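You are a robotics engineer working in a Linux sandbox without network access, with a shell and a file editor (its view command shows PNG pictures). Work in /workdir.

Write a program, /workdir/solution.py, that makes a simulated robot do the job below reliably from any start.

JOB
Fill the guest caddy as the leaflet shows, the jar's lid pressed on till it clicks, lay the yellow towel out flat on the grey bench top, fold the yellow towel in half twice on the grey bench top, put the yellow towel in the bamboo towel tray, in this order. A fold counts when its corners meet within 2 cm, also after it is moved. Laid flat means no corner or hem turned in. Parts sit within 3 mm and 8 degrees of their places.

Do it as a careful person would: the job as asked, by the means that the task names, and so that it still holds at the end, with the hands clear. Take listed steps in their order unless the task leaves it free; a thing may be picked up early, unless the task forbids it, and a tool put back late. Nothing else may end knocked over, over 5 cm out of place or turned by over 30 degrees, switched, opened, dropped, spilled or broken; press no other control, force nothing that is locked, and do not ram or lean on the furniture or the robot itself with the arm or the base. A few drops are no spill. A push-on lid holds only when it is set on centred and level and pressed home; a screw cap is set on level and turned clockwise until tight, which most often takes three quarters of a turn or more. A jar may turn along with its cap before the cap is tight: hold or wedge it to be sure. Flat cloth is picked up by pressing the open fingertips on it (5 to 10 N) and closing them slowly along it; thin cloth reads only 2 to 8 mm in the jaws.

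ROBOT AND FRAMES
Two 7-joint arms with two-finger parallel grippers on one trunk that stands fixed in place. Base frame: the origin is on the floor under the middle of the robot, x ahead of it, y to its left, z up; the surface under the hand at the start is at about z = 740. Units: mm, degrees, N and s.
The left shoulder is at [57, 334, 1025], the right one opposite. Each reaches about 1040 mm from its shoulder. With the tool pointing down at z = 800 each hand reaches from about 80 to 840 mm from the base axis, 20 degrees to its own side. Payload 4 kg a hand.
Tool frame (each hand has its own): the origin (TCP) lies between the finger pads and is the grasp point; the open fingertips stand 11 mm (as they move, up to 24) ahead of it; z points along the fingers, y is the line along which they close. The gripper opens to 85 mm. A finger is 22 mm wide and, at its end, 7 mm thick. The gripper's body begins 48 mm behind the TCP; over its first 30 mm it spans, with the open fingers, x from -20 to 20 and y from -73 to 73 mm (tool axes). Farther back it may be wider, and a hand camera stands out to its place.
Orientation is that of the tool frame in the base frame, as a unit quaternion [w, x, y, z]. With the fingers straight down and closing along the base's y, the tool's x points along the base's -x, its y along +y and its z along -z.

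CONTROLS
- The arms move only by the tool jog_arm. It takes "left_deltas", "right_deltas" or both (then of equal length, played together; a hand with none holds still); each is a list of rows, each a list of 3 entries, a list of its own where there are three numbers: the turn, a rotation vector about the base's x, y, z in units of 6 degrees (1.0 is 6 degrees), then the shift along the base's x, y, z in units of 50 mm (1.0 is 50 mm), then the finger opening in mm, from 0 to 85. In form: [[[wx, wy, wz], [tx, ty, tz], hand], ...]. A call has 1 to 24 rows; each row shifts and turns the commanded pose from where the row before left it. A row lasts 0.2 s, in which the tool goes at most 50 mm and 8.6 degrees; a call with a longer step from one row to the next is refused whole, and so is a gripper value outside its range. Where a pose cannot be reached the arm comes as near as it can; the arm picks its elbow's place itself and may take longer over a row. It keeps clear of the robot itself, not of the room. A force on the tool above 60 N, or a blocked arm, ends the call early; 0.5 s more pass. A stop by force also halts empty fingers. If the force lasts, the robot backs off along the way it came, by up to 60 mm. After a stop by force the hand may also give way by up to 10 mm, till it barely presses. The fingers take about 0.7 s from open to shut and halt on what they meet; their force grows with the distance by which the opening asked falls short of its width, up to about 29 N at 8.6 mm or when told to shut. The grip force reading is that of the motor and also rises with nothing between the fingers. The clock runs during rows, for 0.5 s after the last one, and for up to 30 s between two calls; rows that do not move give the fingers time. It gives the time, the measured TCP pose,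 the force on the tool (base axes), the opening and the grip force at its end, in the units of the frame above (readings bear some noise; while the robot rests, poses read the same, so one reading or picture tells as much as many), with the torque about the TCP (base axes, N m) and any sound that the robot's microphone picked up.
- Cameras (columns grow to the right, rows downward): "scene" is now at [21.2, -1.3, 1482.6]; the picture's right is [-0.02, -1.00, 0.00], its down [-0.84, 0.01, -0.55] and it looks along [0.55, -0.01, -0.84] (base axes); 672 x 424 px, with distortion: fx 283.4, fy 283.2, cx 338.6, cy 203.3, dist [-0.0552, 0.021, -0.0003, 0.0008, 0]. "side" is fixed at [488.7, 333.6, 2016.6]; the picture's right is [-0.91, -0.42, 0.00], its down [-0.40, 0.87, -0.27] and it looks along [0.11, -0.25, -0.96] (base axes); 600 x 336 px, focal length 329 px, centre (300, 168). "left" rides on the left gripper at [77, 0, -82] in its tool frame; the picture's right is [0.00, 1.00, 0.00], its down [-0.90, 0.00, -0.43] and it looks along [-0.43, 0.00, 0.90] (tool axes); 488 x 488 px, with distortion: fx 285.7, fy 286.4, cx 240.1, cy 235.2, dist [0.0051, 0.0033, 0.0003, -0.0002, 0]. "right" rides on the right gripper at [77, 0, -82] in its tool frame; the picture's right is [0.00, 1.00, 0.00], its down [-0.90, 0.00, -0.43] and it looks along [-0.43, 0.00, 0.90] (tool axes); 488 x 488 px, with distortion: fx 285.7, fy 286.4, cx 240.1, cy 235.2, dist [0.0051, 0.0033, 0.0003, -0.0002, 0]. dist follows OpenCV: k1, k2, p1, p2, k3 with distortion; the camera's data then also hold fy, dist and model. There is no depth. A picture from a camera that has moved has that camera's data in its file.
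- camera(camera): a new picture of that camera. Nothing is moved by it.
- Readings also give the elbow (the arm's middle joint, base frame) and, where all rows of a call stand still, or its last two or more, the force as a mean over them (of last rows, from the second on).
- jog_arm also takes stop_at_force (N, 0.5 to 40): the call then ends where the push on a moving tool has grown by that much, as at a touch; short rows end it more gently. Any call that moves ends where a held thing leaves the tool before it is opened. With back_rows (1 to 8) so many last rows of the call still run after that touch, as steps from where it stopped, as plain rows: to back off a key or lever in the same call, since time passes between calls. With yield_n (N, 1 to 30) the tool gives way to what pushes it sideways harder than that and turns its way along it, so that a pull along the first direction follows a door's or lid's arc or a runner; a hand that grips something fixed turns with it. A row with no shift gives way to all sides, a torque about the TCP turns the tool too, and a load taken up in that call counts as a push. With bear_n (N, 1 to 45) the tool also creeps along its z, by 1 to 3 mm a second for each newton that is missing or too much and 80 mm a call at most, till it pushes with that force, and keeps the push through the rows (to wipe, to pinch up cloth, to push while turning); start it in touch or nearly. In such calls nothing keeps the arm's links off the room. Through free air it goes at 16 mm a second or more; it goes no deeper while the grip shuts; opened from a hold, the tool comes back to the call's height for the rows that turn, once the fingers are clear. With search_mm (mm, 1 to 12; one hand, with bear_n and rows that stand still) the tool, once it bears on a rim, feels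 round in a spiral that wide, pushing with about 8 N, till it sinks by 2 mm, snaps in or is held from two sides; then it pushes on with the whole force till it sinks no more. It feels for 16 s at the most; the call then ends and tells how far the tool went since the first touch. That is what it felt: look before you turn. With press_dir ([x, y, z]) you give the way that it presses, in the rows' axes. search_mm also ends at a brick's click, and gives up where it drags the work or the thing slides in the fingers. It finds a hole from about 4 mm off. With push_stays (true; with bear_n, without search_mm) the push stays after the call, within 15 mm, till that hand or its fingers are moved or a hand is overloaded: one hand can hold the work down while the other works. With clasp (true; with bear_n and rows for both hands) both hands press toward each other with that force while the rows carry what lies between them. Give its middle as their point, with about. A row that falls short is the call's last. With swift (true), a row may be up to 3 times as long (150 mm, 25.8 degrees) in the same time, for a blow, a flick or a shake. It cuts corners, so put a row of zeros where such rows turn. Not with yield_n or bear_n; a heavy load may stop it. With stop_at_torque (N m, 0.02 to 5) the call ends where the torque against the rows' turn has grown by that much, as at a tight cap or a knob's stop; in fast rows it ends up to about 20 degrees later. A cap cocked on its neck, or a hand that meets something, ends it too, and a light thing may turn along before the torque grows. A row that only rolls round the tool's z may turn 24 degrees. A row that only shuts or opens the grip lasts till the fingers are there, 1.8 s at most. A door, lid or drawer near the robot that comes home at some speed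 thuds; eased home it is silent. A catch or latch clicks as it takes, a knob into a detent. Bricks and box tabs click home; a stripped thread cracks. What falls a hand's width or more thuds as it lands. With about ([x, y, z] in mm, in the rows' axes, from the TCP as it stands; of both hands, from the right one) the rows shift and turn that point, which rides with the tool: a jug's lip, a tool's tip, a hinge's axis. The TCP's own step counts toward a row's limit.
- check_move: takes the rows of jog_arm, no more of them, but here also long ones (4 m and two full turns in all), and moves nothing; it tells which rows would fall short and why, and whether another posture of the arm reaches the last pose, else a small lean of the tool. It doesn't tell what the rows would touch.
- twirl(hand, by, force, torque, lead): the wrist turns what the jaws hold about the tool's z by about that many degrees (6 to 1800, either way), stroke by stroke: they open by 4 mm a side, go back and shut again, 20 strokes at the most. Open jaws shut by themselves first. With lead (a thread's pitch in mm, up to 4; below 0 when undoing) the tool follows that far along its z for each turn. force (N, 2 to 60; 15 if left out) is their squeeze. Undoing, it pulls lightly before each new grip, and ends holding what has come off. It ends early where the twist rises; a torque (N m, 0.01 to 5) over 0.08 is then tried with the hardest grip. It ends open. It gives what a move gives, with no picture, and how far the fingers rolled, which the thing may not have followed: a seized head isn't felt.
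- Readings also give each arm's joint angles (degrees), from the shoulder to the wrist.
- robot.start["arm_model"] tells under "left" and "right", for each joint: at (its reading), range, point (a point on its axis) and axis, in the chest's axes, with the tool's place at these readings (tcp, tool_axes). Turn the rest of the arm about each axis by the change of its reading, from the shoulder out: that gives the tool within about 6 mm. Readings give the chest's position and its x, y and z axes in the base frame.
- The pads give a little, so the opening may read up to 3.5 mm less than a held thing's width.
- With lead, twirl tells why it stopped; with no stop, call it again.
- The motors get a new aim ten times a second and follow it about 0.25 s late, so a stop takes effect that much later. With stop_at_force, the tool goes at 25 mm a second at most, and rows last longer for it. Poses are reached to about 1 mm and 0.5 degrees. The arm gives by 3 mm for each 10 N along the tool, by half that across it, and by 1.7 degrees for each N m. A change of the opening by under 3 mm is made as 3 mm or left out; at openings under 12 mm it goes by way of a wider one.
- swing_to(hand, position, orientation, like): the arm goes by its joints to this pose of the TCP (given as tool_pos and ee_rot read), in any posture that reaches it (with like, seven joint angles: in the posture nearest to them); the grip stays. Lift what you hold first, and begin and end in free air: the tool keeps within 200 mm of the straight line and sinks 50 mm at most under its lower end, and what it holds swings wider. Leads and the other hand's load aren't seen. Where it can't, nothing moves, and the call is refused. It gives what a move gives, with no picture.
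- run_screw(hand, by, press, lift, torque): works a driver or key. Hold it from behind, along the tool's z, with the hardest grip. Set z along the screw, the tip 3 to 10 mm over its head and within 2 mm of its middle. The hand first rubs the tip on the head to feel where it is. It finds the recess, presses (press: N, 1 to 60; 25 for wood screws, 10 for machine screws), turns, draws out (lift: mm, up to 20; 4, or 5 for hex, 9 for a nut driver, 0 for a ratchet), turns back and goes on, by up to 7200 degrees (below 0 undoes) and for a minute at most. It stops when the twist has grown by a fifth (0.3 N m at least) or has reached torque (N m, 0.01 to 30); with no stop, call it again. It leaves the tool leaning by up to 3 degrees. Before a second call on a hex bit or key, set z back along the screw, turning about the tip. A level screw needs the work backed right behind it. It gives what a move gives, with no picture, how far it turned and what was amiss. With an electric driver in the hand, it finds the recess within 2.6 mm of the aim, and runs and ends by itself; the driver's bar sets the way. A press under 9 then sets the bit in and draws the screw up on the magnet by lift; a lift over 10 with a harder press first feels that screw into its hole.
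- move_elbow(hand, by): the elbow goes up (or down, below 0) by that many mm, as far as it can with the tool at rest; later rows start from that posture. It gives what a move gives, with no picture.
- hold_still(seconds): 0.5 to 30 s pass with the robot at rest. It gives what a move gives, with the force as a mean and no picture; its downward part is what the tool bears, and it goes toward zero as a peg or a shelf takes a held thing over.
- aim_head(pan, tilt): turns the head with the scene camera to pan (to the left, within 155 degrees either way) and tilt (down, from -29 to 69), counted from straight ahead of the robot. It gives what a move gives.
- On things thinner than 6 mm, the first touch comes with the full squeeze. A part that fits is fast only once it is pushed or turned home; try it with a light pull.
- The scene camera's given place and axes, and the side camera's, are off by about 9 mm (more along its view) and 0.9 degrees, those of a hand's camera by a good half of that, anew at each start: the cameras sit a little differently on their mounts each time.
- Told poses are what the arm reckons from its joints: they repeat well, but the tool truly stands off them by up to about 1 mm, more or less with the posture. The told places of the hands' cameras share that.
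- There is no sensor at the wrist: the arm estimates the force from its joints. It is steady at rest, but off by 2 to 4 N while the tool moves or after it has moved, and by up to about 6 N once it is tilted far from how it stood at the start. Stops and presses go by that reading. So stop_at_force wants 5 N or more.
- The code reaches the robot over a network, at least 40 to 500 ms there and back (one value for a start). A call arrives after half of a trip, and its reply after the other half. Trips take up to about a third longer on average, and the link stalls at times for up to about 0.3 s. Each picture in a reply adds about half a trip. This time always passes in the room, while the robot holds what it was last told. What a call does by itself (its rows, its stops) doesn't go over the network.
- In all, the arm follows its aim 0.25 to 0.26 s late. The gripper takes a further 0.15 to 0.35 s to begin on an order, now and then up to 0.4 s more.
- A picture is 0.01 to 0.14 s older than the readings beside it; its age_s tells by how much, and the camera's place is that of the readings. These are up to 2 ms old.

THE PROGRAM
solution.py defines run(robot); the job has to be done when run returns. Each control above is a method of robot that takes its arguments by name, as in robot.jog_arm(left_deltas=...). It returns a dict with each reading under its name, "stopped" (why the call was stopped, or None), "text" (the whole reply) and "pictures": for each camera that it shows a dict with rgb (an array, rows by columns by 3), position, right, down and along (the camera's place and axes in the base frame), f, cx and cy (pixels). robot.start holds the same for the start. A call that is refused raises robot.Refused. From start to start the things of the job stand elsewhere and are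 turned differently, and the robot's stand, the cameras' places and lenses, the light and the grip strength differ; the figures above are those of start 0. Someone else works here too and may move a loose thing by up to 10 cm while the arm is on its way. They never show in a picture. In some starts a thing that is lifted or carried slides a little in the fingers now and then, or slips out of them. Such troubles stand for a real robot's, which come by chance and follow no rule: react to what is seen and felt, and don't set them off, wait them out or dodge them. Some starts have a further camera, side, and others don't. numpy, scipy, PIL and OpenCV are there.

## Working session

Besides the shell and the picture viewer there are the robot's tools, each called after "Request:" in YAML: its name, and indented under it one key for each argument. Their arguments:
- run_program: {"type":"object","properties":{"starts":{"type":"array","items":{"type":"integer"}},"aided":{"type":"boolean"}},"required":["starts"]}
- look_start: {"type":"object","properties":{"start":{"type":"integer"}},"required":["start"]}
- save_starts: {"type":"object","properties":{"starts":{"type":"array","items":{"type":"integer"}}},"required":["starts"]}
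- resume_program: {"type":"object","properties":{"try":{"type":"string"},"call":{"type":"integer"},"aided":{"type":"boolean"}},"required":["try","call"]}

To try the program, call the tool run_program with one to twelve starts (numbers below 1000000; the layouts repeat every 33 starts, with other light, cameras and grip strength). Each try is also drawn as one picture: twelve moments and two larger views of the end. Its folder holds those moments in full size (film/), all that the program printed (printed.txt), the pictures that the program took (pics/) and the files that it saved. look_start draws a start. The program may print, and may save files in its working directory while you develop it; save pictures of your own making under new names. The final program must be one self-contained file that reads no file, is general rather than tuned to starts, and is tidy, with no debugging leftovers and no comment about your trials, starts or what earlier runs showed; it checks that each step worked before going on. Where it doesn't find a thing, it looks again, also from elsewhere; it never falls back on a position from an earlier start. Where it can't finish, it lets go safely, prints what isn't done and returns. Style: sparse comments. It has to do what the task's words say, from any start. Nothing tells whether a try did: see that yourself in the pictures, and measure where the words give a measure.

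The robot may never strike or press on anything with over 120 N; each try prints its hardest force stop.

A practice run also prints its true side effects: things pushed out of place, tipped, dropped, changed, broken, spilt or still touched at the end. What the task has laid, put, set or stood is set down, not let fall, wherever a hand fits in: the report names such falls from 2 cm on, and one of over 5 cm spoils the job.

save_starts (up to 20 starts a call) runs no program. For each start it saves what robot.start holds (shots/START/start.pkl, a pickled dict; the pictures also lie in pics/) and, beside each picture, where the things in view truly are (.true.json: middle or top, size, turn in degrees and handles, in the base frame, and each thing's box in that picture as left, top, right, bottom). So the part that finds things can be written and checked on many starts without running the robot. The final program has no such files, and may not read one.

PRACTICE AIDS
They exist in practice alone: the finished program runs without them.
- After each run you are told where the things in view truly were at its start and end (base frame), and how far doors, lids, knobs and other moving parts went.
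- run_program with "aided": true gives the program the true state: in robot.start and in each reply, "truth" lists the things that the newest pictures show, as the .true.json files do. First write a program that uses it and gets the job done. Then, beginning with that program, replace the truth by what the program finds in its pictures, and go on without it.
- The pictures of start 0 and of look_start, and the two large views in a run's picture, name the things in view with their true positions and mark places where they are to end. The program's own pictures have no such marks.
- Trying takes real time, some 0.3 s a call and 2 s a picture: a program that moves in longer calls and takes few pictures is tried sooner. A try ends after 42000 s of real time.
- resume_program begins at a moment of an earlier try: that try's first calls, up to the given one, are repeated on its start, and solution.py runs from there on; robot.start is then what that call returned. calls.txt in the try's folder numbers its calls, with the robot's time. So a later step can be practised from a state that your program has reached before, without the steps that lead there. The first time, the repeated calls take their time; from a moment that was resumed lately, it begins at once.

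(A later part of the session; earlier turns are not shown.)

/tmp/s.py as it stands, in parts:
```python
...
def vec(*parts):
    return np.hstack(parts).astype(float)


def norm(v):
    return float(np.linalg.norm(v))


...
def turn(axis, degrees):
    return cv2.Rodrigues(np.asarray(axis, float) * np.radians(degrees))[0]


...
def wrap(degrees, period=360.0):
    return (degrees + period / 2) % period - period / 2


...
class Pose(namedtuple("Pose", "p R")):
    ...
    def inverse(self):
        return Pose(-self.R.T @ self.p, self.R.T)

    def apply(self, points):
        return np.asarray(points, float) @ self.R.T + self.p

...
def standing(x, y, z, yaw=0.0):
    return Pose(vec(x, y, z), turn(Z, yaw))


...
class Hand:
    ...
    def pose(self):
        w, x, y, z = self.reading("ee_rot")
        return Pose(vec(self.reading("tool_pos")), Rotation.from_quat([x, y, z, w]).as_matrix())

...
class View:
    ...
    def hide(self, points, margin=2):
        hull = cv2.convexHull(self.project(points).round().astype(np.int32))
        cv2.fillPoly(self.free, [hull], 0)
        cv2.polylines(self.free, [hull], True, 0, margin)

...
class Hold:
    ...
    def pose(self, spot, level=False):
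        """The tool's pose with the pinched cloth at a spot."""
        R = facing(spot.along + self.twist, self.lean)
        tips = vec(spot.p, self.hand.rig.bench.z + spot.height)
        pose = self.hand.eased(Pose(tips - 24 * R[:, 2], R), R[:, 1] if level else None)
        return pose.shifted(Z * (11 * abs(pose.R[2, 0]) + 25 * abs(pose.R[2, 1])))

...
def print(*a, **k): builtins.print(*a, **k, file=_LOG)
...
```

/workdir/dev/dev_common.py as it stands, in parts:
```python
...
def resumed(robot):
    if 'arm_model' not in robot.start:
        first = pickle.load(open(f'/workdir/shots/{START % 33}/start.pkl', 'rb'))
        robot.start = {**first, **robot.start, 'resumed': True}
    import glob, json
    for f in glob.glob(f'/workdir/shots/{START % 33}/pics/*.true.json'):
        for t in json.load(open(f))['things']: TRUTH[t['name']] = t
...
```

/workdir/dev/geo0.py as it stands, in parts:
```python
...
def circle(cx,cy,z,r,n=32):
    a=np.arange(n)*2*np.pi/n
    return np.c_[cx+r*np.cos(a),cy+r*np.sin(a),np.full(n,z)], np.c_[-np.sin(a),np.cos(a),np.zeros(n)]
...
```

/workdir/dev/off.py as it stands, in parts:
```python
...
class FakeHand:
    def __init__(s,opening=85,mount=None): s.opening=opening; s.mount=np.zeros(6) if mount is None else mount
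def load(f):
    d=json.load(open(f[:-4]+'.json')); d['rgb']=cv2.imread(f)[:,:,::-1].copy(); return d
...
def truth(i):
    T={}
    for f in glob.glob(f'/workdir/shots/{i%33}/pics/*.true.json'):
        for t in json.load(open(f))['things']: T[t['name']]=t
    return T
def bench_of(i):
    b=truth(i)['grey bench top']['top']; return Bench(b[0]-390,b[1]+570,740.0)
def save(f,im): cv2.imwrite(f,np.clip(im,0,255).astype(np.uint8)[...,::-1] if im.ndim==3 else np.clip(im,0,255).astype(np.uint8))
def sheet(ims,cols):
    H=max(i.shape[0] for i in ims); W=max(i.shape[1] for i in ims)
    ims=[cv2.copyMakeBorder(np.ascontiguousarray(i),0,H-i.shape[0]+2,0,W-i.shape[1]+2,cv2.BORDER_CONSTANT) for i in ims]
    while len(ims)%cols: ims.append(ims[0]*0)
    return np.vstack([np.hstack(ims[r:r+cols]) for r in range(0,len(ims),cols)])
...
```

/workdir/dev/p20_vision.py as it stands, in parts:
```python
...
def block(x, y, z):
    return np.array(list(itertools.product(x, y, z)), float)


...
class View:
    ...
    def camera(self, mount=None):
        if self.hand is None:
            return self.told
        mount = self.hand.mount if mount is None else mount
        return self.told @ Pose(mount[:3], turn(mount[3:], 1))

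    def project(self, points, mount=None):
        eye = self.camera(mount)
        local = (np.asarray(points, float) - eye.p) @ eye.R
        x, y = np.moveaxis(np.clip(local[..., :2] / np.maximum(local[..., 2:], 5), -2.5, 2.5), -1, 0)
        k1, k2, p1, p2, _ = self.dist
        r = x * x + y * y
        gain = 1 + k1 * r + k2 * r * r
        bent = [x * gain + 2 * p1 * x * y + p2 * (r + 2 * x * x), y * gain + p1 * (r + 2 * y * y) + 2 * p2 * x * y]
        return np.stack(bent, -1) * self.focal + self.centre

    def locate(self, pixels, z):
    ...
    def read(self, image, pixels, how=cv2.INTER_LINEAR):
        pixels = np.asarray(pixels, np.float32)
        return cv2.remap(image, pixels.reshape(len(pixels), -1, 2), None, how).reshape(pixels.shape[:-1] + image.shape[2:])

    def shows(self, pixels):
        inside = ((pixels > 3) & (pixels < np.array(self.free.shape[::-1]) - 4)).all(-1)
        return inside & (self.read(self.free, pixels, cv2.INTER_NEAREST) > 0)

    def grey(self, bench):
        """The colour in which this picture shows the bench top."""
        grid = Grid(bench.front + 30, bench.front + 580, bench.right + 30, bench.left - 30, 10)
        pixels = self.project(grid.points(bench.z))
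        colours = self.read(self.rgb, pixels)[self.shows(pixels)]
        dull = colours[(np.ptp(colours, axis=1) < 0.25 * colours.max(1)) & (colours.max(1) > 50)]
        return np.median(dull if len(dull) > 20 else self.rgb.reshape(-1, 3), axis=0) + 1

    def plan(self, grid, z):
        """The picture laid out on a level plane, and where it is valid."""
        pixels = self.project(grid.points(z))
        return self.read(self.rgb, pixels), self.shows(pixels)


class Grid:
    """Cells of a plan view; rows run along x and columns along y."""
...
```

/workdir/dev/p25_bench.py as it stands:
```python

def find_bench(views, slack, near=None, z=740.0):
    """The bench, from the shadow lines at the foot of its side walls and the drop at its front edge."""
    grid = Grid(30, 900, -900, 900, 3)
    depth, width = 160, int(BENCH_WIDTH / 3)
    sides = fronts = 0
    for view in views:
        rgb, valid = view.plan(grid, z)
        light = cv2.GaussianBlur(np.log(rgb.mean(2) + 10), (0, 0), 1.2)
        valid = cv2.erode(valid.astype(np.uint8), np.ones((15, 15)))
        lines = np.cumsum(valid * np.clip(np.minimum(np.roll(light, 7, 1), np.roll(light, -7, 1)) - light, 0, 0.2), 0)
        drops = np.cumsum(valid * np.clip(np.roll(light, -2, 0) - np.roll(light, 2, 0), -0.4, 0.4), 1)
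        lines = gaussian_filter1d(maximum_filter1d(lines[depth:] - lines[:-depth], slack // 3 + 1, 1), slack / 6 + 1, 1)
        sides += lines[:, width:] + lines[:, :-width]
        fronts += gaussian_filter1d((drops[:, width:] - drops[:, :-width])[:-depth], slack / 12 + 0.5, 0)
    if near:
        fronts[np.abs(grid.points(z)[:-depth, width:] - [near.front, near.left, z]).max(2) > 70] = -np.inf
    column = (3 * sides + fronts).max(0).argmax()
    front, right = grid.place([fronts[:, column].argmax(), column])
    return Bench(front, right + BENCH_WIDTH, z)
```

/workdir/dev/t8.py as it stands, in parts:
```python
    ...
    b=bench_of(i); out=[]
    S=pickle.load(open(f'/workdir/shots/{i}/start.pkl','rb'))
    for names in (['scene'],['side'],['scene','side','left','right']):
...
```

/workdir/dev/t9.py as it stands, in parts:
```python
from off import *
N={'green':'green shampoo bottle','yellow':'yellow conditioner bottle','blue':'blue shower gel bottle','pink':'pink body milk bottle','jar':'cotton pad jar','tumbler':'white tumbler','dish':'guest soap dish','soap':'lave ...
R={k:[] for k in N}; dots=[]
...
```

View /workdir/v/a.png

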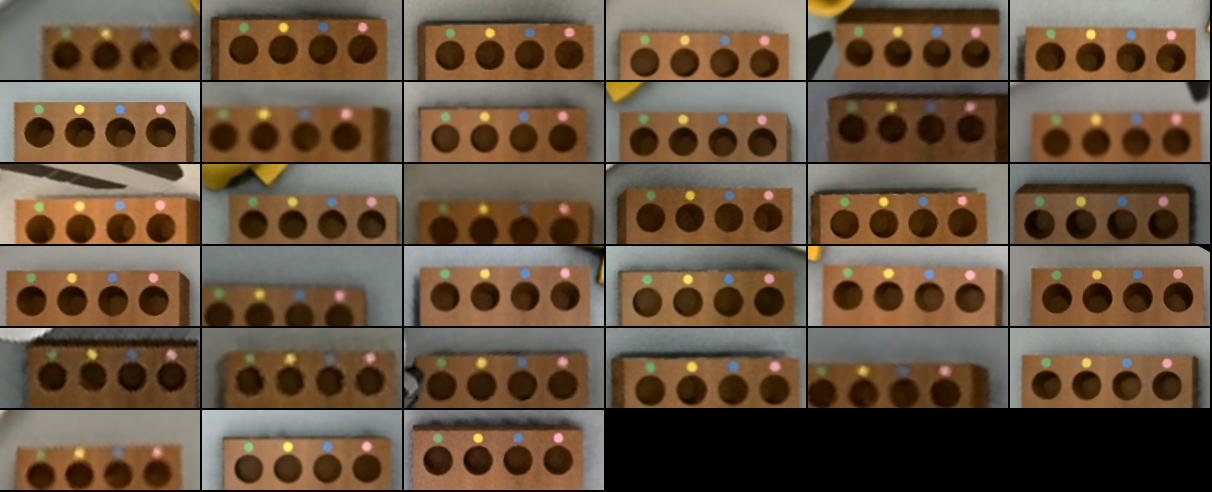

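```bash
cd /workdir; cat > dev/p30_parts.py <<'E'


# ---------------------------------------------------------------- seeing rigid things

def ring(radius, z, x=0.0, y=0.0, count=48):
    angles = (np.arange(count) + 0.5) * 2 * np.pi / count
    return np.c_[x + radius * np.cos(angles), y + radius * np.sin(angles), np.full(count, z)]


def frame(half_x, half_y, corner, z, y=0.0):
    loop = ring(corner, z, count=24)
    return loop + np.sign(loop) * [half_x - corner, half_y - corner, 0] + [0, y, 0]


def lathe(*profile):
    return np.vstack([ring(radius, z) for radius, z in profile])


def cushion(half_x, half_y, height, edge):
    return np.vstack([frame(half_x - inset, half_y - inset, edge - inset + 0.01, z)
                      for a in np.radians([0, 22, 45, 68, 90]) for inset in [edge * (1 - np.cos(a))]
                      for z in (edge * (1 - np.sin(a)), height - edge * (1 - np.sin(a)))])


def walk(loop, spacing):
    """Evenly spread points on a closed line, each with its tangent."""
    legs = np.roll(loop, -1, 0) - loop
    lengths = np.linalg.norm(legs, axis=1) + 1e-9
    ends = np.cumsum(lengths)
    marks = np.arange(spacing / 2, ends[-1], spacing)
    leg = np.searchsorted(ends, marks)
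    tangents = legs[leg] / lengths[leg, None]
    return np.c_[loop[leg] + tangents * (marks - ends[leg] + lengths[leg])[:, None], tangents]


class Shape:
    """Convex solids (lower ones first), edges on top, and points that show the colour. The origin is under its foot."""

    def __init__(self, name, hue, saturation, solids, loops, paint, period=0, outlined=True):
        self.name, self.solids, self.paint, self.period, self.outlined = name, solids, paint, period, outlined
        self.hue, self.saturation = hue, saturation
        self.points = np.vstack(solids)
        self.size = self.points.max(0)
        self.reach = np.linalg.norm(self.points[:, :2], axis=1).max()
        self.spacing = max(2.5, self.reach / 22)
        self.edges = np.vstack([np.zeros((0, 6)), *[walk(loop, self.spacing) for loop in loops]])

    def contour(self, pose, view):
        """The points and tangents, in the thing's own frame, at which a picture should show edges."""
        found = [self.edges if (view.camera().p - pose.apply(self.size * Z)) @ pose.R[:, 2] > 0 else self.edges[:0]]
        covers = []
        for solid in self.solids[::-1] if self.outlined else ():
            pixels = view.project(pose.apply(solid)).astype(np.float32)
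            hull = cv2.convexHull(pixels, returnPoints=False)[:, 0]
            rim = walk(solid[hull], self.spacing)
            for cover in covers:
                rim = rim[[cv2.pointPolygonTest(cover, tuple(p), True) < -2 for p in view.project(pose.apply(rim[:, :3]))]]
            covers.append(pixels[hull])
            found.append(rim)
        return np.vstack(found)

    def likeness(self, view):
        along, across = np.moveaxis(view.chroma @ turn(Z, self.hue)[:2, :2], -1, 0)
        return np.exp(-((along - self.saturation) / (0.04 + 0.35 * self.saturation)) ** 2
                      - (across / (0.035 + 0.14 * self.saturation)) ** 2).astype(np.float32)

    def distance(self, pose, points):
        """How far points lie from the upright box or cylinder that encloses the thing."""
        if pose.R[2, 2] < 0.95 or self.period:
            local = pose.inverse().apply(points)
            out = np.c_[np.abs(local[:, :2]) - self.size[:2], np.abs(local[:, 2] - self.size[2] / 2) - self.size[2] / 2]
        else:
            out = np.c_[np.linalg.norm((points - pose.p)[:, :2], axis=1) - self.reach, points[:, 2] - pose.p[2] - self.size[2]]
        return np.linalg.norm(np.maximum(out, 0), axis=1) + np.minimum(out.max(1), 0)


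def bottle(colour, hue, saturation):
    return Shape(f"{colour} bottle", hue, saturation, [lathe((14, 1), (14, 58), (10, 66)), lathe((10, 66), (10, 80))],
                 [ring(10, 80)], np.vstack([ring(13, 60, count=8), ring(11, 50, count=4)]))


def cup(name, hue, saturation, radius, wall, height):
    return Shape(name, hue, saturation, [lathe((radius, 1), (radius, height))], [ring(radius, height), ring(radius - wall, height)],
                 np.vstack([ring(radius - wall / 2, height, count=10), ring(radius - wall, height - 8, count=6)]))


BOTTLES = [bottle("green", 122, 0.45), bottle("yellow", 46, 0.8), bottle("blue", 210, 0.65), bottle("pink", 349, 0.36)]
JAR = cup("jar", 155, 0.12, 24, 4, 46)
TUMBLER = cup("tumbler", 31, 0.1, 25, 3.5, 78)
LID = Shape("lid", 32, 0.4, [lathe((24, 6), (24, 15), (22.5, 17))], [], np.vstack([ring(19, 17, count=10), ring(8, 17, count=4)]))
DISH = Shape("soap dish", 155, 0.12, [np.vstack([frame(46, 30, 6, 2), frame(46, 30, 6, 16)])], [frame(41, 25, 2, 17)],
             np.vstack([walk(frame(43, 27, 4, 17), 18)[:, :3]]), 180)
SOAP = Shape("soap", 275, 0.3, [cushion(35, 20, 24, 5)], [], block((-29, -10, 10, 29), (-14, 0, 14), (23,)), 180)
PARTS = [*BOTTLES, JAR, TUMBLER, LID, DISH, SOAP]

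CADDY = Shape("caddy", 26.5, 0.6, [block((-85, 85), (-100, 100), (0, 14)), block((-85, 85), (-28, 100), (14, 26))],
              [frame(85, 64, 0.1, 26, 36), np.array([[-85, -28, 14], [-85, -100, 14], [85, -100, 14], [85, -28, 14.0]]),
               frame(47, 31, 0.1, 14, -60), ring(24.6, 26, -40, 8), ring(25.6, 26, 40, 8),
               *[ring(radius, 26, x, y) for x in (-60, -20, 20, 60) for radius, y in ((14.6, 70), (4.5, 92.5))]],
              np.vstack([block((-75, -25, 25, 75), (-90, -65, -40), (14,)), block((-77, 0, 77), (-15, 15, 45), (26,)),
                         block((-78, -40, 0, 40, 78), (90,), (26,))]), 360, outlined=False)
BAMBOO = Shape("towel tray", 36, 0.47, [block((-130, 130), (-105, 105), (0, 28))], [frame(130, 105, 3, 28), frame(123, 98, 2, 28)],
               block((-118, -60, 0, 60, 118), (-92, -30, 30, 92), (20,)), 180, outlined=False)

Sighting = namedtuple("Sighting", "pose support colour seen")
UPRIGHT = np.array([5, 5, 0, 0, 0, 5.0])


def solve(residuals, guess, weight):
    """Robust least squares for unknowns that each have a spread of 1 about 0."""
    for _ in range(4):
        error = residuals(guess)
        J = np.column_stack([(residuals(guess + 1e-3 * e) - error) / 1e-3 for e in np.eye(len(guess))])
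        trust = weight / (1 + (error / max(0.5, 1.5 * np.median(np.abs(error)))) ** 2)
        guess = guess - np.linalg.solve(J.T * trust @ J + np.eye(len(guess)), J.T @ (trust * error) + guess)
    return guess


def fit(shape, pose, views, spread=UPRIGHT, reaches=(3, 2, 1.5), mount_spread=()):
    """Draws a pose onto the edges in the pictures; with mount_spread the camera's seat on the hand is fitted too."""
    spread = vec(spread, mount_spread) * vec(np.ones(5), shape.period > 0 or pose.R[2, 2] < 0.9, np.ones(len(mount_spread)))
    first_mount = views[0].hand.mount

    def state(unknowns):
        change = unknowns * spread
        mount = first_mount + change[6:] if len(mount_spread) else None
        return Pose(pose.p + change[:3], turn(change[3:6], 1) @ pose.R), mount

    def residuals(unknowns):
        now, mount = state(unknowns)
        return np.concatenate([((view.project(now.apply(points), mount) - pixels) * normals).sum(1)
                               for view, points, pixels, normals in matches])

    unknowns = np.zeros(len(spread))
    for reach in reaches:
        now, mount = state(unknowns)
        matches, shown, total = [], 0, 0
        for view in views:
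            contour = shape.contour(now, view)
            pixels, normals, visible = view.trace(now, contour, mount)
            pixels, found = view.nearest_edges(pixels, normals, reach)
            matches.append((view, *(column[found & visible] for column in (contour[:, :3], pixels, normals))))
            shown, total = shown + visible.sum(), total + len(visible)
        if sum(len(match[1]) for match in matches) < 12:
            return Sighting(pose, 0, 0, 0)
        unknowns = solve(residuals, unknowns, 1.0)
    now, mount = state(unknowns)
    if mount is not None:
        views[0].hand.mount = mount
    colours = np.concatenate([view.read(shape.likeness(view), pixels)[view.shows(pixels)] for view in views
                              for pixels in [view.project(now.apply(shape.paint))[None]]])
    return Sighting(now, (np.abs(residuals(unknowns)) < 0.9).sum() / shown, colours.sum() / max(len(colours), 2), shown / total)


def search(shape, views, rest, centre=None, radius=np.inf):
    """The best sighting of a thing that lies like the pose rest, but for its place and yaw."""
    bench = views[0].hand.rig.bench
    period = shape.period if abs(rest.R[2, 2]) > 0.9 else 360
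    likeness = [shape.likeness(view) for view in views]
    arm = np.linalg.norm(rest.apply(shape.points)[:, :2] - rest.p[:2], axis=1).max()

    def place(candidates, points):
        x, y, yaw = candidates.T[:, :, None].astype(np.float32)
        cos, sin = np.cos(yaw), np.sin(yaw)
        return np.stack([x + cos * points[:, 0] - sin * points[:, 1], y + sin * points[:, 0] + cos * points[:, 1],
                         np.broadcast_to(points[:, 2], (len(x), len(points)))], -1)

    def pose_of(candidate):
        return standing(*candidate[:2], 0, np.degrees(candidate[2])) @ rest

    def score(candidates, contours, step):
        paint = place(candidates, rest.apply(shape.paint))
        sums = np.zeros((4, len(candidates)))
        for view, like, contour in zip(views, likeness, contours):
            pixels = view.project(paint)
            shown = view.shows(pixels)
            sums[:2] += (view.read(like, pixels) * shown).sum(1), shown.sum(1) + 1
            if len(contour):
                ends = rest.apply(np.vstack([contour[:, :3], contour[:, :3] + contour[:, 3:]]))
                pixels, ahead = np.split(view.project(place(candidates, ends)), 2, axis=1)
                shown = view.shows(pixels)
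                sums[2:] += (view.edge_match(pixels, ahead - pixels, step) * shown).sum(1), shown.sum(1) + 0.15 * len(contour)
        return np.sqrt(sums[0] / sums[1]) * (0.2 + sums[2] / np.maximum(sums[3], 1))

    coarse = max(4.0, arm / 9)
    grid = Grid(bench.front, bench.front + 575, bench.right, bench.left, coarse)
    cells = grid.points(rest.apply(shape.paint)[:, 2].mean())
    tinted = sum(view.read(cv2.blur(like, (9, 9)), pixels) * view.shows(pixels)
                 for view, like in zip(views, likeness) for pixels in [view.project(cells)]) > 0.3
    if centre is not None:
        tinted &= np.linalg.norm(cells[..., :2] - centre[:2], axis=2) < radius + arm
    tinted = cv2.dilate(tinted.astype(np.uint8), np.ones((7, 7) if arm < 60 else (1, 1))) > 0
    if centre is not None:
        tinted &= np.linalg.norm(cells[..., :2] - centre[:2], axis=2) < radius + coarse
    yaws = np.arange(0, np.radians(period) + 1e-6, 1.3 * coarse / arm)
    candidates = np.array([(*cell[:2], yaw) for cell in cells[tinted] for yaw in yaws]).reshape(-1, 3)
    if not len(candidates):
        return Sighting(rest, 0, 0, 0)
    sparse = shape.edges[::len(shape.edges) // 50 + 1] if rest.R[2, 2] > 0.9 else shape.edges[:0]
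    scores = np.concatenate([score(candidates[i:i + 5000], [sparse] * len(views), coarse) for i in range(0, len(candidates), 5000)])
    moves = block((-1, 0, 1), (-1, 0, 1), (-1 / arm, 0, 1 / arm) if period else (0,))
    results = []
    for _ in range(6):
        best, step = candidates[scores.argmax()], coarse
        scores[(np.linalg.norm(candidates[:, :2] - best[:2], axis=1) < 2.1 * coarse)
               & (np.abs(wrap(candidates[:, 2] - best[2], np.radians(period or 360))) * arm < 2.8 * coarse)] = -1
        contours = [shape.contour(pose_of(best), view) for view in views]
        while step > 0.6:
            near = score(best + step * moves, contours, step)
            best, step = best + step * moves[near.argmax()], step * 0.7
        results.append((near.max(), best))
    return fit(shape, pose_of(max(results, key=lambda result: result[0])[1]), views)
E
python3 - <<'E'
import re
s=open('/workdir/dev/p20_vision.py').read()
s=s.replace('''        return np.stack(bent, -1) * self.focal + self.centre
''','''        return np.stack(bent, -1) * self.focal + self.centre
''')
s=s.replace('''    def plan(self, grid, z):''','''    @functools.cached_property
    def chroma(self):
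        """Hue and saturation as a point in the plane, with the bench's grey at its origin."""
        hue, saturation, _ = cv2.split(cv2.cvtColor(cv2.blur(self.rgb, (3, 3)) / self.hand.grey, cv2.COLOR_RGB2HSV))
        return np.dstack(cv2.polarToCart(saturation, hue, angleInDegrees=True))

    @functools.cached_property
    def edge_distances(self):
        """For each of 8 directions, how many pixels away the nearest edge runs that way."""
        smooth = cv2.GaussianBlur(self.rgb, (0, 0), 0.8)
        dx, dy = cv2.Sobel(smooth, -1, 1, 0), cv2.Sobel(smooth, -1, 0, 1)
        channel = (dx ** 2 + dy ** 2).argmax(2)[..., None]
        dx, dy = (np.take_along_axis(d, channel, 2)[..., 0] for d in (dx, dy))
        edges = cv2.Canny(dx.astype(np.int16), dy.astype(np.int16), 12, 24, L2gradient=True) > 0
        direction = np.degrees(np.arctan2(dy, dx)) + 90
        return np.array([cv2.distanceTransform((~edges | (np.abs(wrap(direction - 22.5 * i, 180)) > 24)).astype(np.uint8),
                                               cv2.DIST_L2, 3) for i in range(8)])

    def edge_match(self, pixels, tangents, slack):
        """How well edges run through the pixels, give or take slack times the tangents' length."""
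        direction = np.round(np.arctan2(tangents[..., 1], tangents[..., 0]) * 8 / np.pi).astype(int) % 8
        column, row = np.moveaxis(np.clip(pixels + 0.5, 0, np.array(self.free.shape[::-1]) - 1).astype(int), -1, 0)
        tolerance = 1 + 0.7 * slack * np.median(np.linalg.norm(tangents[0], axis=-1))
        return 1 / (1 + (self.edge_distances[direction, row, column] / tolerance) ** 2)

    def trace(self, pose, contour, mount=None):
        """A contour's pixels and normals, and which of them are in sight."""
        pixels = self.project(pose.apply(contour[:, :3]), mount)
        normals = (self.project(pose.apply(contour[:, :3] + contour[:, 3:]), mount) - pixels) @ [[0, -1], [1, 0]]
        return pixels, normals / (np.linalg.norm(normals, axis=1, keepdims=True) + 1e-9), self.shows(pixels[None])[0]

    def nearest_edges(self, pixels, normals, reach):
        """The strongest edge within reach along each normal, and whether there is one."""
        steps = np.arange(-reach - 0.75, reach + 0.76, 0.25)
        probes = pixels[:, None] + steps[:, None] * normals[:, None]
        profile = sum(self.read(self.rgb, probes + side * normals[:, None, ::-1] * [1, -1], cv2.INTER_CUBIC) for side in (-1, 0, 1))
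        slope = np.linalg.norm(profile[:, 4:] - profile[:, :-4], axis=2) / 3
        before, here, after = slope[:, :-2], slope[:, 1:-1], slope[:, 2:]
        peaks = here * ((here >= before) & (here >= after)) / (1 + (steps[3:-3] / reach) ** 2)
        at = np.arange(len(pixels)), peaks.argmax(1)
        between = 0.125 * (before[at] - after[at]) / np.minimum(before[at] - 2 * here[at] + after[at], -1e-6)
        return pixels + normals * (steps[3:-3][at[1]] + between)[:, None], peaks[at] > 3

    def plan(self, grid, z):''')
open('/workdir/dev/p20_vision.py','w').write(s)
s=open('/workdir/dev/off.py').read()
s=s.replace("def __init__(s,opening=85,mount=None): s.opening=opening;","def __init__(s,opening=85,mount=None,bench=None): s.bench=bench; s.rig=s; s.opening=opening;")
s+='''
NAMES={'green bottle':'green shampoo bottle','yellow bottle':'yellow conditioner bottle','blue bottle':'blue shower gel bottle','pink bottle':'pink body milk bottle','jar':'cotton pad jar','tumbler':'white tumbler','soap dish':'guest soap dish','soap':'lavender soap bar','lid':'wooden jar lid','caddy':'walnut guest caddy','towel tray':'bamboo towel tray'}
def overlay(v,items,s=2,box=None):
    im=cv2.resize(np.clip(v.rgb,0,255).astype(np.uint8),None,fx=s,fy=s,interpolation=cv2.INTER_CUBIC); pts=[]
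    for sh,p in items:
        q,n,vis=v.trace(p,sh.contour(p,v)); pts.append(q)
        for a,ok in zip((q+.5)*s-.5,vis): cv2.circle(im,tuple(np.round(a).astype(int)),1 if s>2 else 0,(255,0,0) if ok else (0,0,255),-1)
    if box:
        c=np.clip((np.vstack(pts).mean(0)*s).astype(int),box//2,488*s-box//2); im=im[c[1]-box//2:c[1]+box//2,c[0]-box//2:c[0]+box//2]
    return im[::-1,::-1]
'''
open('/workdir/dev/off.py','w').write(s)
E
cat > dev/t10.py <<'E'
from off import *
import time
b=bench_of(0); h=FakeHand(bench=b); T=truth(0)
V=lambda ns:[view(f'../runs/004_start0/pics/{n}_left.png',hand=h) for n in ns.split()]
vs=V('005 009 012 016 020 023 027'); h.grey=vs[0].grey(b).astype(np.float32)
t=time.time(); s=search(CADDY,vs[:1],standing(0,0,740)); print(s.pose.p,s.pose.yaw,s[1:],time.time()-t)
t=time.time(); s=fit(CADDY,s.pose,vs,reaches=(9,7,5,4,3,2,1.5),mount_spread=[4,4,4,.6,.6,.6]); print(s.pose.p,s.pose.yaw,s[1:],h.mount,np.load('cal1.npy'),time.time()-t)
for v in vs: r=search(CADDY,[v],standing(0,0,740)); print('  ',r.pose.p,round(r.pose.yaw,2),vec(r[1:]))
ws=V('037 040 044 047'); found=[]
for sh in PARTS:
    t=time.time(); s=search(sh,ws[1:],standing(0,0,746)); found.append((sh,s.pose)); print(sh.name,s.pose.p,round(s.pose.yaw,1),vec(s[1:]),T[NAMES[sh.name]]['centre'],round(time.time()-t,2))
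    for v in ws: r=search(sh,[v],standing(0,0,746)); print('     ',(r.pose.p-s.pose.p)[:2],round(wrap(r.pose.yaw-s.pose.yaw,180),1),vec(r[1:]))
save('../v/a.png',sheet([overlay(v,found,3)[300:1300] for v in ws[2:3]],1))
E
cd dev; python3 t10.py
```

```text
[605.82 143.11 740.  ] -127.47858405416078 (np.float64(0.7372881355932204), np.float32(0.89364785), np.float64(0.9672131147540983)) 0.5175416469573975
[598.24 141.4  740.  ] -127.38947476901535 (np.float64(0.8038336052202284), np.float32(0.81726265), np.float64(0.9570647931303669)) [-1.64 -3.76 -6.7   0.64  0.19  0.18] [-1.85 -4.08 -6.    0.61  0.24  0.31] 0.6770303249359131
   [598.53 141.51 740.  ] -127.36 [0.92 0.88 0.97]
   [598.22 141.57 740.  ] -127.36 [0.86 0.85 0.95]
   [597.88 141.32 740.  ] -127.31 [0.86 0.77 0.98]
   [598.01 141.38 740.  ] -127.37 [0.88 0.68 0.99]
   [598.08 141.3  740.  ] -127.5 [0.96 0.79 0.95]
   [598.23 141.05 740.  ] -127.43 [0.92 0.93 0.95]
   [598.19 141.43 740.  ] -127.46 [0.95 0.84 0.93]
green bottle [739.13 417.37 746.  ] 0.0 [0.66 0.35 0.8 ] [738.0, 417.0, 786.0] 0.4
      [-739.13 -417.37] 0.0 [0. 0. 0.]
      [1.52 1.79] 0.0 [0.46 0.82 0.38]
      [0.19 0.2 ] 0.0 [0.82 0.37 1.  ]
      [-0.03 -0.13] 0.0 [0.74 0.27 1.  ]
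yellow bottle [733.54 506.14 746.  ] 0.0 [0.75 0.48 0.63] [733.0, 507.0, 786.0] 0.24
      [-45.23 -37.7 ] 0.0 [0.63 0.46 0.35]
      [-30.27 -36.85] 0.0 [0.54 0.5  0.6 ]
      [0.61 1.79] 0.0 [0.84 0.53 0.61]
      [0.06 0.03] 0.0 [0.78 0.46 1.  ]
blue bottle [741.53 372.48 746.  ] 0.0 [0.69 0.34 0.75] [740.0, 372.0, 786.0] 0.25
      [-741.53 -372.48] 0.0 [0. 0. 0.]
      [-741.53 -372.48] 0.0 [0. 0. 0.]
      [0.49 0.15] 0.0 [0.82 0.45 1.  ]
      [-0.09 -0.01] 0.0 [0.81 0.25 1.  ]
pink bottle [736.42 462.48 746.  ] 0.0 [0.74 0.61 0.83] [735.0, 462.0, 786.0] 0.21
      [-736.42 -462.48] 0.0 [0. 0. 0.]
      [1.37 1.43] 0.0 [0.72 0.67 0.62]
      [0.35 0.31] 0.0 [0.86 0.61 0.85]
      [-0.21 -1.22] 0.0 [0.75 0.51 1.  ]
jar [667.98 500.87 746.  ] 0.0 [0.79 0.6  0.78] [667.0, 501.0, 769.0] 0.36
      [0.72 0.72] 0.0 [0.77 0.66 0.93]
      [0.38 1.27] 0.0 [0.9  0.57 0.51]
      [0.12 0.17] 0.0 [0.85 0.63 1.  ]
      [-0.08 -0.43] 0.0 [0.94 0.6  0.83]
tumbler [670.43 388.44 746.  ] 0.0 [0.74 0.68 1.  ] [669.0, 388.0, 785.0] 0.52
      [-136.2   -17.89] 0.0 [0.38 0.83 1.  ]
      [1.09 0.71] 0.0 [0.72 0.85 1.  ]
      [ 0.19 -0.01] 0.0 [0.87 0.75 1.  ]
      [ 2.44 -2.46] 0.0 [0.66 0.68 1.  ]
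lid [600.61 384.39 746.  ] 0.0 [0.75 0.87 1.  ] [599.0, 385.0, 754.0] 0.2
      [0.61 0.63] 0.0 [0.9  0.99 1.  ]
      [0.4  0.78] 0.0 [0.85 0.99 1.  ]
      [-0.07  0.21] 0.0 [0.93 0.92 1.  ]
      [-0.49 -0.1 ] 0.0 [0.73 0.7  1.  ]
soap dish [533.3  464.31 746.  ] 93.2 [0.64 0.89 0.79] [532.0, 464.0, 754.0] 2.1
      [-0.13  0.3 ] 0.1 [0.83 0.96 1.  ]
      [0.02 0.69] -0.1 [0.64 0.94 0.82]
      [-0.47 -0.08] 0.0 [0.76 0.9  0.98]
      [-2.56 -0.58] 0.5 [0.82 0.9  0.55]
soap [597.89 474.66 746.  ] 92.9 [0.74 0.99 0.99] [597.0, 475.0, 758.0] 0.3
      [0.75 0.61] 1.2 [0.83 0.99 0.9 ]
      [-0.14  0.94] -0.2 [0.76 1.   1.  ]
      [0.41 0.02] 0.0 [0.71 0.99 0.96]
      [-0.2  -0.19] 0.2 [0.92 0.99 1.  ]
```

View /workdir/v/a.png

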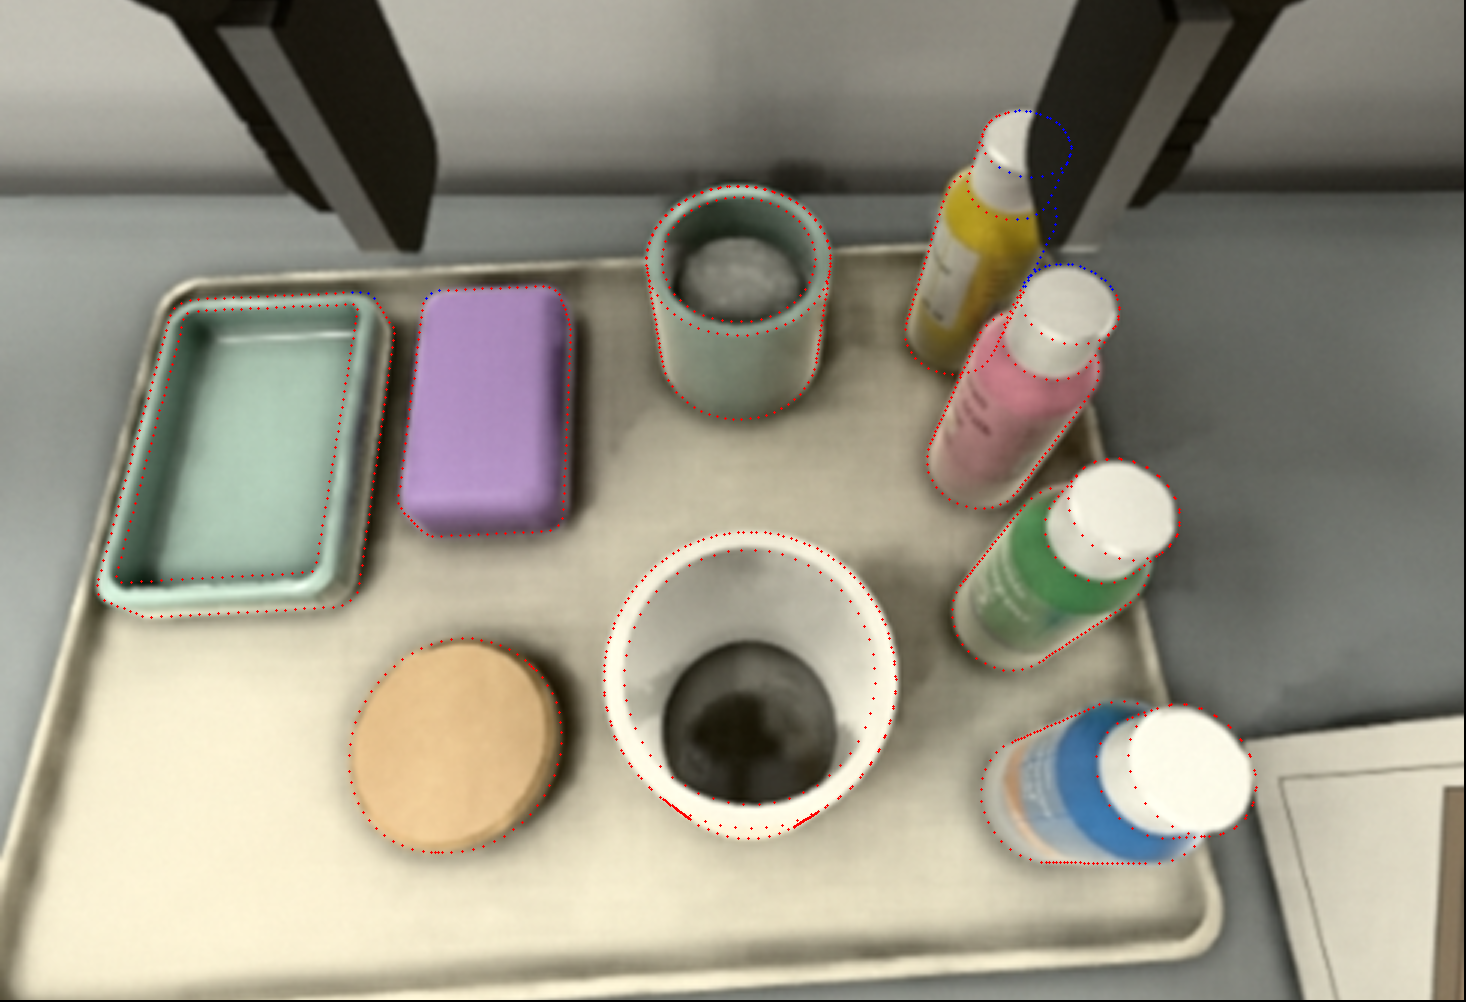

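```bash
cd /workdir; cat > dev/t11.py <<'E'
from off import *
b=bench_of(0); h=FakeHand(bench=b); T=truth(0)
V=lambda ns:[view(f'../runs/004_start0/pics/{n}_left.png',hand=h) for n in ns.split()]
vs=V('005 009 012 016 020 023 027'); h.grey=vs[0].grey(b).astype(np.float32)
s=search(CADDY,vs[:1],standing(0,0,740))
for sp in (0,3):
    h.mount=np.zeros(6); r=fit(CADDY,s.pose,vs,spread=[8,8,sp,0,0,3],reaches=(9,7,5,4,3,2,1.5,1.5),mount_spread=[4,4,4,.6,.6,.6]); print(r.pose.p,h.mount,vec(r[1:]))
h.mount=np.zeros(6); r=fit(CADDY,s.pose,vs,spread=[8,8,0,0,0,3],reaches=(9,7,5,4,3,2,1.5,1.5),mount_spread=[4,4,4,.6,.6,.6])
ws=V('037 040 044 047 052 055 060')
found={sh:search(sh,ws[1:4],standing(0,0,746)).pose for sh in PARTS}
def dims(sh,make,x0,views):
    pose=found[sh] if sh in found else r.pose; x=vec(x0,0,0,0,0)
    P=lambda x:Pose(pose.p+x[-4:-1],turn(Z,x[-1])@pose.R)
    for reach in (3,2,2,1.5):
        s0=make(*x[:-4]); rows=[];errs=[]
        for v in views:
            c=s0.contour(P(x),v); q,n,vis=v.trace(P(x),c); e,ok=v.nearest_edges(q,n,reach); ok&=vis
            J=[]
            for k in range(len(x)):
                y=x.copy(); y[k]+=.3; s1=make(*y[:-4]); s1.spacing=.3; c1=np.vstack([s1.contour(P(y),v)]); q1=v.project(P(y).apply(c1[:,:3]))
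                j=np.linalg.norm(c[:,None,:3]-c1[:,:3],axis=2).argmin(1); n1=v.trace(P(y),c1)[1][j]
                J.append(((q1[j]-q)*n1).sum(1)*np.sign((n1*n).sum(1))/.3)
            rows.append(np.array(J).T[ok]); errs.append(((e-q)*n).sum(1)[ok])
        J=np.clip(np.vstack(rows),-4,4); e=np.concatenate(errs); w=1/(1+(e/.6)**2)
        x=x+np.linalg.solve(J.T*w@J+3*np.eye(len(x)),J.T@(w*e))
    print(sh.name,x,np.median(np.abs(e)).round(2))
for sh in PARTS:
    for v in ws: v.__dict__.setdefault('free0',v.free.copy()); v.free=v.free0.copy()
    for v in ws:
        for o,p in found.items():
            if o is not sh and norm((p.p-v.camera().p)[:2])<norm((found[sh].p-v.camera().p)[:2]): v.hide(p.apply(o.points),4)
    if sh in BOTTLES: dims(sh,lambda r,h1,h2,rc,top:Shape('',0,0,[lathe((r,1),(r,h1),(rc,h2)),lathe((rc,h2),(rc,top))],[ring(rc,top)],None),(14,58,66,10,80),ws)
    if sh is JAR: dims(sh,lambda r,w,hh:cup('',0,0,r,w,hh),(24,4,46),ws)
    if sh is TUMBLER: dims(sh,lambda r,w,hh:cup('',0,0,r,w,hh),(25,3.5,78),ws)
    if sh is LID: dims(sh,lambda r,a,b,r2:Shape('',0,0,[lathe((r,a),(r,b),(r2,17))],[],None),(24,6,15,22.5),ws)
    if sh is DISH: dims(sh,lambda a,b,c,z0,z1,w,ins:Shape('',0,0,[np.vstack([frame(a-ins,b-ins,c,z0),frame(a,b,c,z1)])],[frame(a-w,b-w,2,17)],None,180),(46,30,6,2,16,5,0),ws)
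    if sh is SOAP: dims(sh,lambda a,b,hh,e:Shape('',0,0,[cushion(a,b,hh,e)],[],None,180),(35,20,24,5),ws)
E
cd dev; time python3 t11.py
```

```text
[598.14 141.4  740.  ] [-1.9  -3.91 -6.95  0.63  0.25  0.18] [0.9  0.82 0.96]
[598.18 141.36 738.41] [-1.82 -5.39 -5.52  0.46  0.23  0.2 ] [0.9  0.82 0.96]
green bottle [14.22 57.69 65.96  9.57 78.89 -0.24 -0.14  0.93 -0.11] 0.22
yellow bottle [14.21 58.7  67.    9.55 80.19  0.16  0.83 -0.75  0.06] 0.26
blue bottle [13.95 58.28 66.45  9.55 79.23 -0.26 -0.05  0.84  0.  ] 0.23
pink bottle [14.26 57.86 66.37  9.63 78.79 -0.17 -0.44  1.01 -0.24] 0.3
jar [24.17  3.59 46.96  0.05 -0.25 -0.48  0.29] 0.35
tumbler [25.01  3.34 78.56  0.15 -0.03  0.71 -0.05] 0.32
lid [23.87  6.79 15.33 22.57  0.09  0.03  0.14  0.11] 0.52
soap dish [45.96 30.13  7.34  2.15 16.56  3.95  0.28  0.21 -0.48  0.1   0.21] 0.44
soap [35.49 20.63 23.76  6.05  0.56 -0.07  0.82  0.17] 0.38
real	0m35.211s
user	0m34.069s
sys	0m1.348s
```

```bash
cd /workdir; python3 - <<'E'
s=open('dev/p30_parts.py').read()
s=s.replace('''[lathe((14, 1), (14, 58), (10, 66)), lathe((10, 66), (10, 80))],
                 [ring(10, 80)], np.vstack([ring(13, 60, count=8), ring(11, 50, count=4)]))''','''[lathe((14.1, 1), (14.1, 58.5), (9.6, 67)), lathe((9.6, 67), (9.6, 79.7))],
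                 [ring(9.6, 79.7)], np.vstack([ring(12.5, 61, count=8), ring(11, 54, count=4)]))''')
s=s.replace('24, 4, 46)','24.1, 3.6, 46.3)').replace('25, 3.5, 78)','25, 3.3, 78.5)')
s=s.replace('lathe((24, 6), (24, 15), (22.5, 17))','lathe((23.9, 6.8), (23.9, 15.3), (22.5, 17))')
s=s.replace('[np.vstack([frame(46, 30, 6, 2), frame(46, 30, 6, 16)])], [frame(41, 25, 2, 17)]','[np.vstack([frame(45.8, 29.8, 7, 2), frame(46, 30, 7, 16.6)])], [frame(42, 26, 2, 17)]')
s=s.replace('cushion(35, 20, 24, 5)','cushion(35.3, 20.4, 24, 6)')
a=s.index('    def distance(self'); b=s.index('def bottle(')
s=s[:a]+'''    def distance(self, pose, points):
        """How far points lie from the boxes or cylinders that enclose the solids."""
        local, nearest = pose.inverse().apply(points), np.inf
        for solid in self.solids:
            low, high = solid.min(0), solid.max(0)
            out = np.maximum(low - local, local - high)
            if not self.period:
                out = np.c_[np.linalg.norm(local[:, :2], axis=1) - high[0], out[:, 2]]
            nearest = np.minimum(nearest, np.linalg.norm(np.maximum(out, 0), axis=1) + np.minimum(out.max(1), 0))
        return nearest


'''+s[b:]
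s=s.replace('bench.front + 575','bench.front + 600')
open('dev/p30_parts.py','w').write(s)
s=open('dev/p25_bench.py').read()
s=s.replace('def find_bench(views, slack, near=None, z=740.0)','def find_bench(views, z=740.0)').replace('''        rgb, valid = view.plan(grid, z)
''','''        slack = 6 if view.hand else 45
        rgb, valid = view.plan(grid, z)
''')
s=s.replace('''    if near:
        fronts[np.abs(grid.points(z)[:-depth, width:] - [near.front, near.left, z]).max(2) > 70] = -np.inf
''','')
open('dev/p25_bench.py','w').write(s)
import pickle
for i in (0,30):
    S=pickle.load(open(f'shots/{i}/start.pkl','rb')); print(S['arm_model']['left']['range'],S.keys())
print(S['text'][:1500])
E
```

```text
[[-175.0, 175.0], [-126.0, 126.0], [-175.0, 175.0], [2.0, 145.0], [-175.0, 175.0], [-117.0, 117.0], [-175.0, 175.0]] dict_keys(['stopped', 'text', 'time_s', 'left_tool_pos', 'left_ee_rot', 'left_contact_force', 'left_ft_torque', 'left_opening', 'left_gripper_force', 'left_joint angles', 'left_elbow', 'right_tool_pos', 'right_ee_rot', 'right_contact_force', 'right_ft_torque', 'right_opening', 'right_gripper_force', 'right_joint angles', 'right_elbow', 'chest position', 'chest axes', 'head pan, tilt', 'pictures', 'arm_model'])
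[[-175.0, 175.0], [-126.0, 126.0], [-175.0, 175.0], [2.0, 145.0], [-175.0, 175.0], [-117.0, 117.0], [-175.0, 175.0]] dict_keys(['stopped', 'text', 'time_s', 'left_tool_pos', 'left_ee_rot', 'left_contact_force', 'left_ft_torque', 'left_opening', 'left_gripper_force', 'left_joint angles', 'left_elbow', 'right_tool_pos', 'right_ee_rot', 'right_contact_force', 'right_ft_torque', 'right_opening', 'right_gripper_force', 'right_joint angles', 'right_elbow', 'chest position', 'chest axes', 'head pan, tilt', 'pictures', 'arm_model'])
time_s: 0.0
left_tool_pos: [135.5, 668.3, 1091.0]
left_ee_rot: [0.0, 0.0, 1.0, 0.0]
left_contact_force: [0.0, 0.0, 0.0]
left_ft_torque: [0.0, 0.0, 0.0]
left_opening: 85.2
left_gripper_force: 0.0
left_joint angles: [-85.3, 5.2, -8.6, 92.8, 0.8, 82.1, -103.3]
left_elbow: [58.1, 367.0, 1444.1]
right_tool_pos: [454.2, -67.4, 1071.0]
right_ee_rot: [0.001, 0.0, 1.0, 0.001]
right_contact_force: [0.0, 0.0, 0.0]
right_ft_torque: [0.0, 0.0, 0.0]
right_opening: 85.2
right_gripper_force: 0.0
right_joint angles: [23.5, 23.5, -15.9, 73.2, 6.3, 84.1, 141.2]
right_elbow: [214.0, -268.9, 1410.9]
chest position: [-0.1, 0.0, 1024.7]
chest axes: [[1.0, 0.0, 0.0], [0.0, 1.0, 0.0], [0.0, 0.0, 1.0]]
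head pan, tilt: [9.1, 57.9]
```

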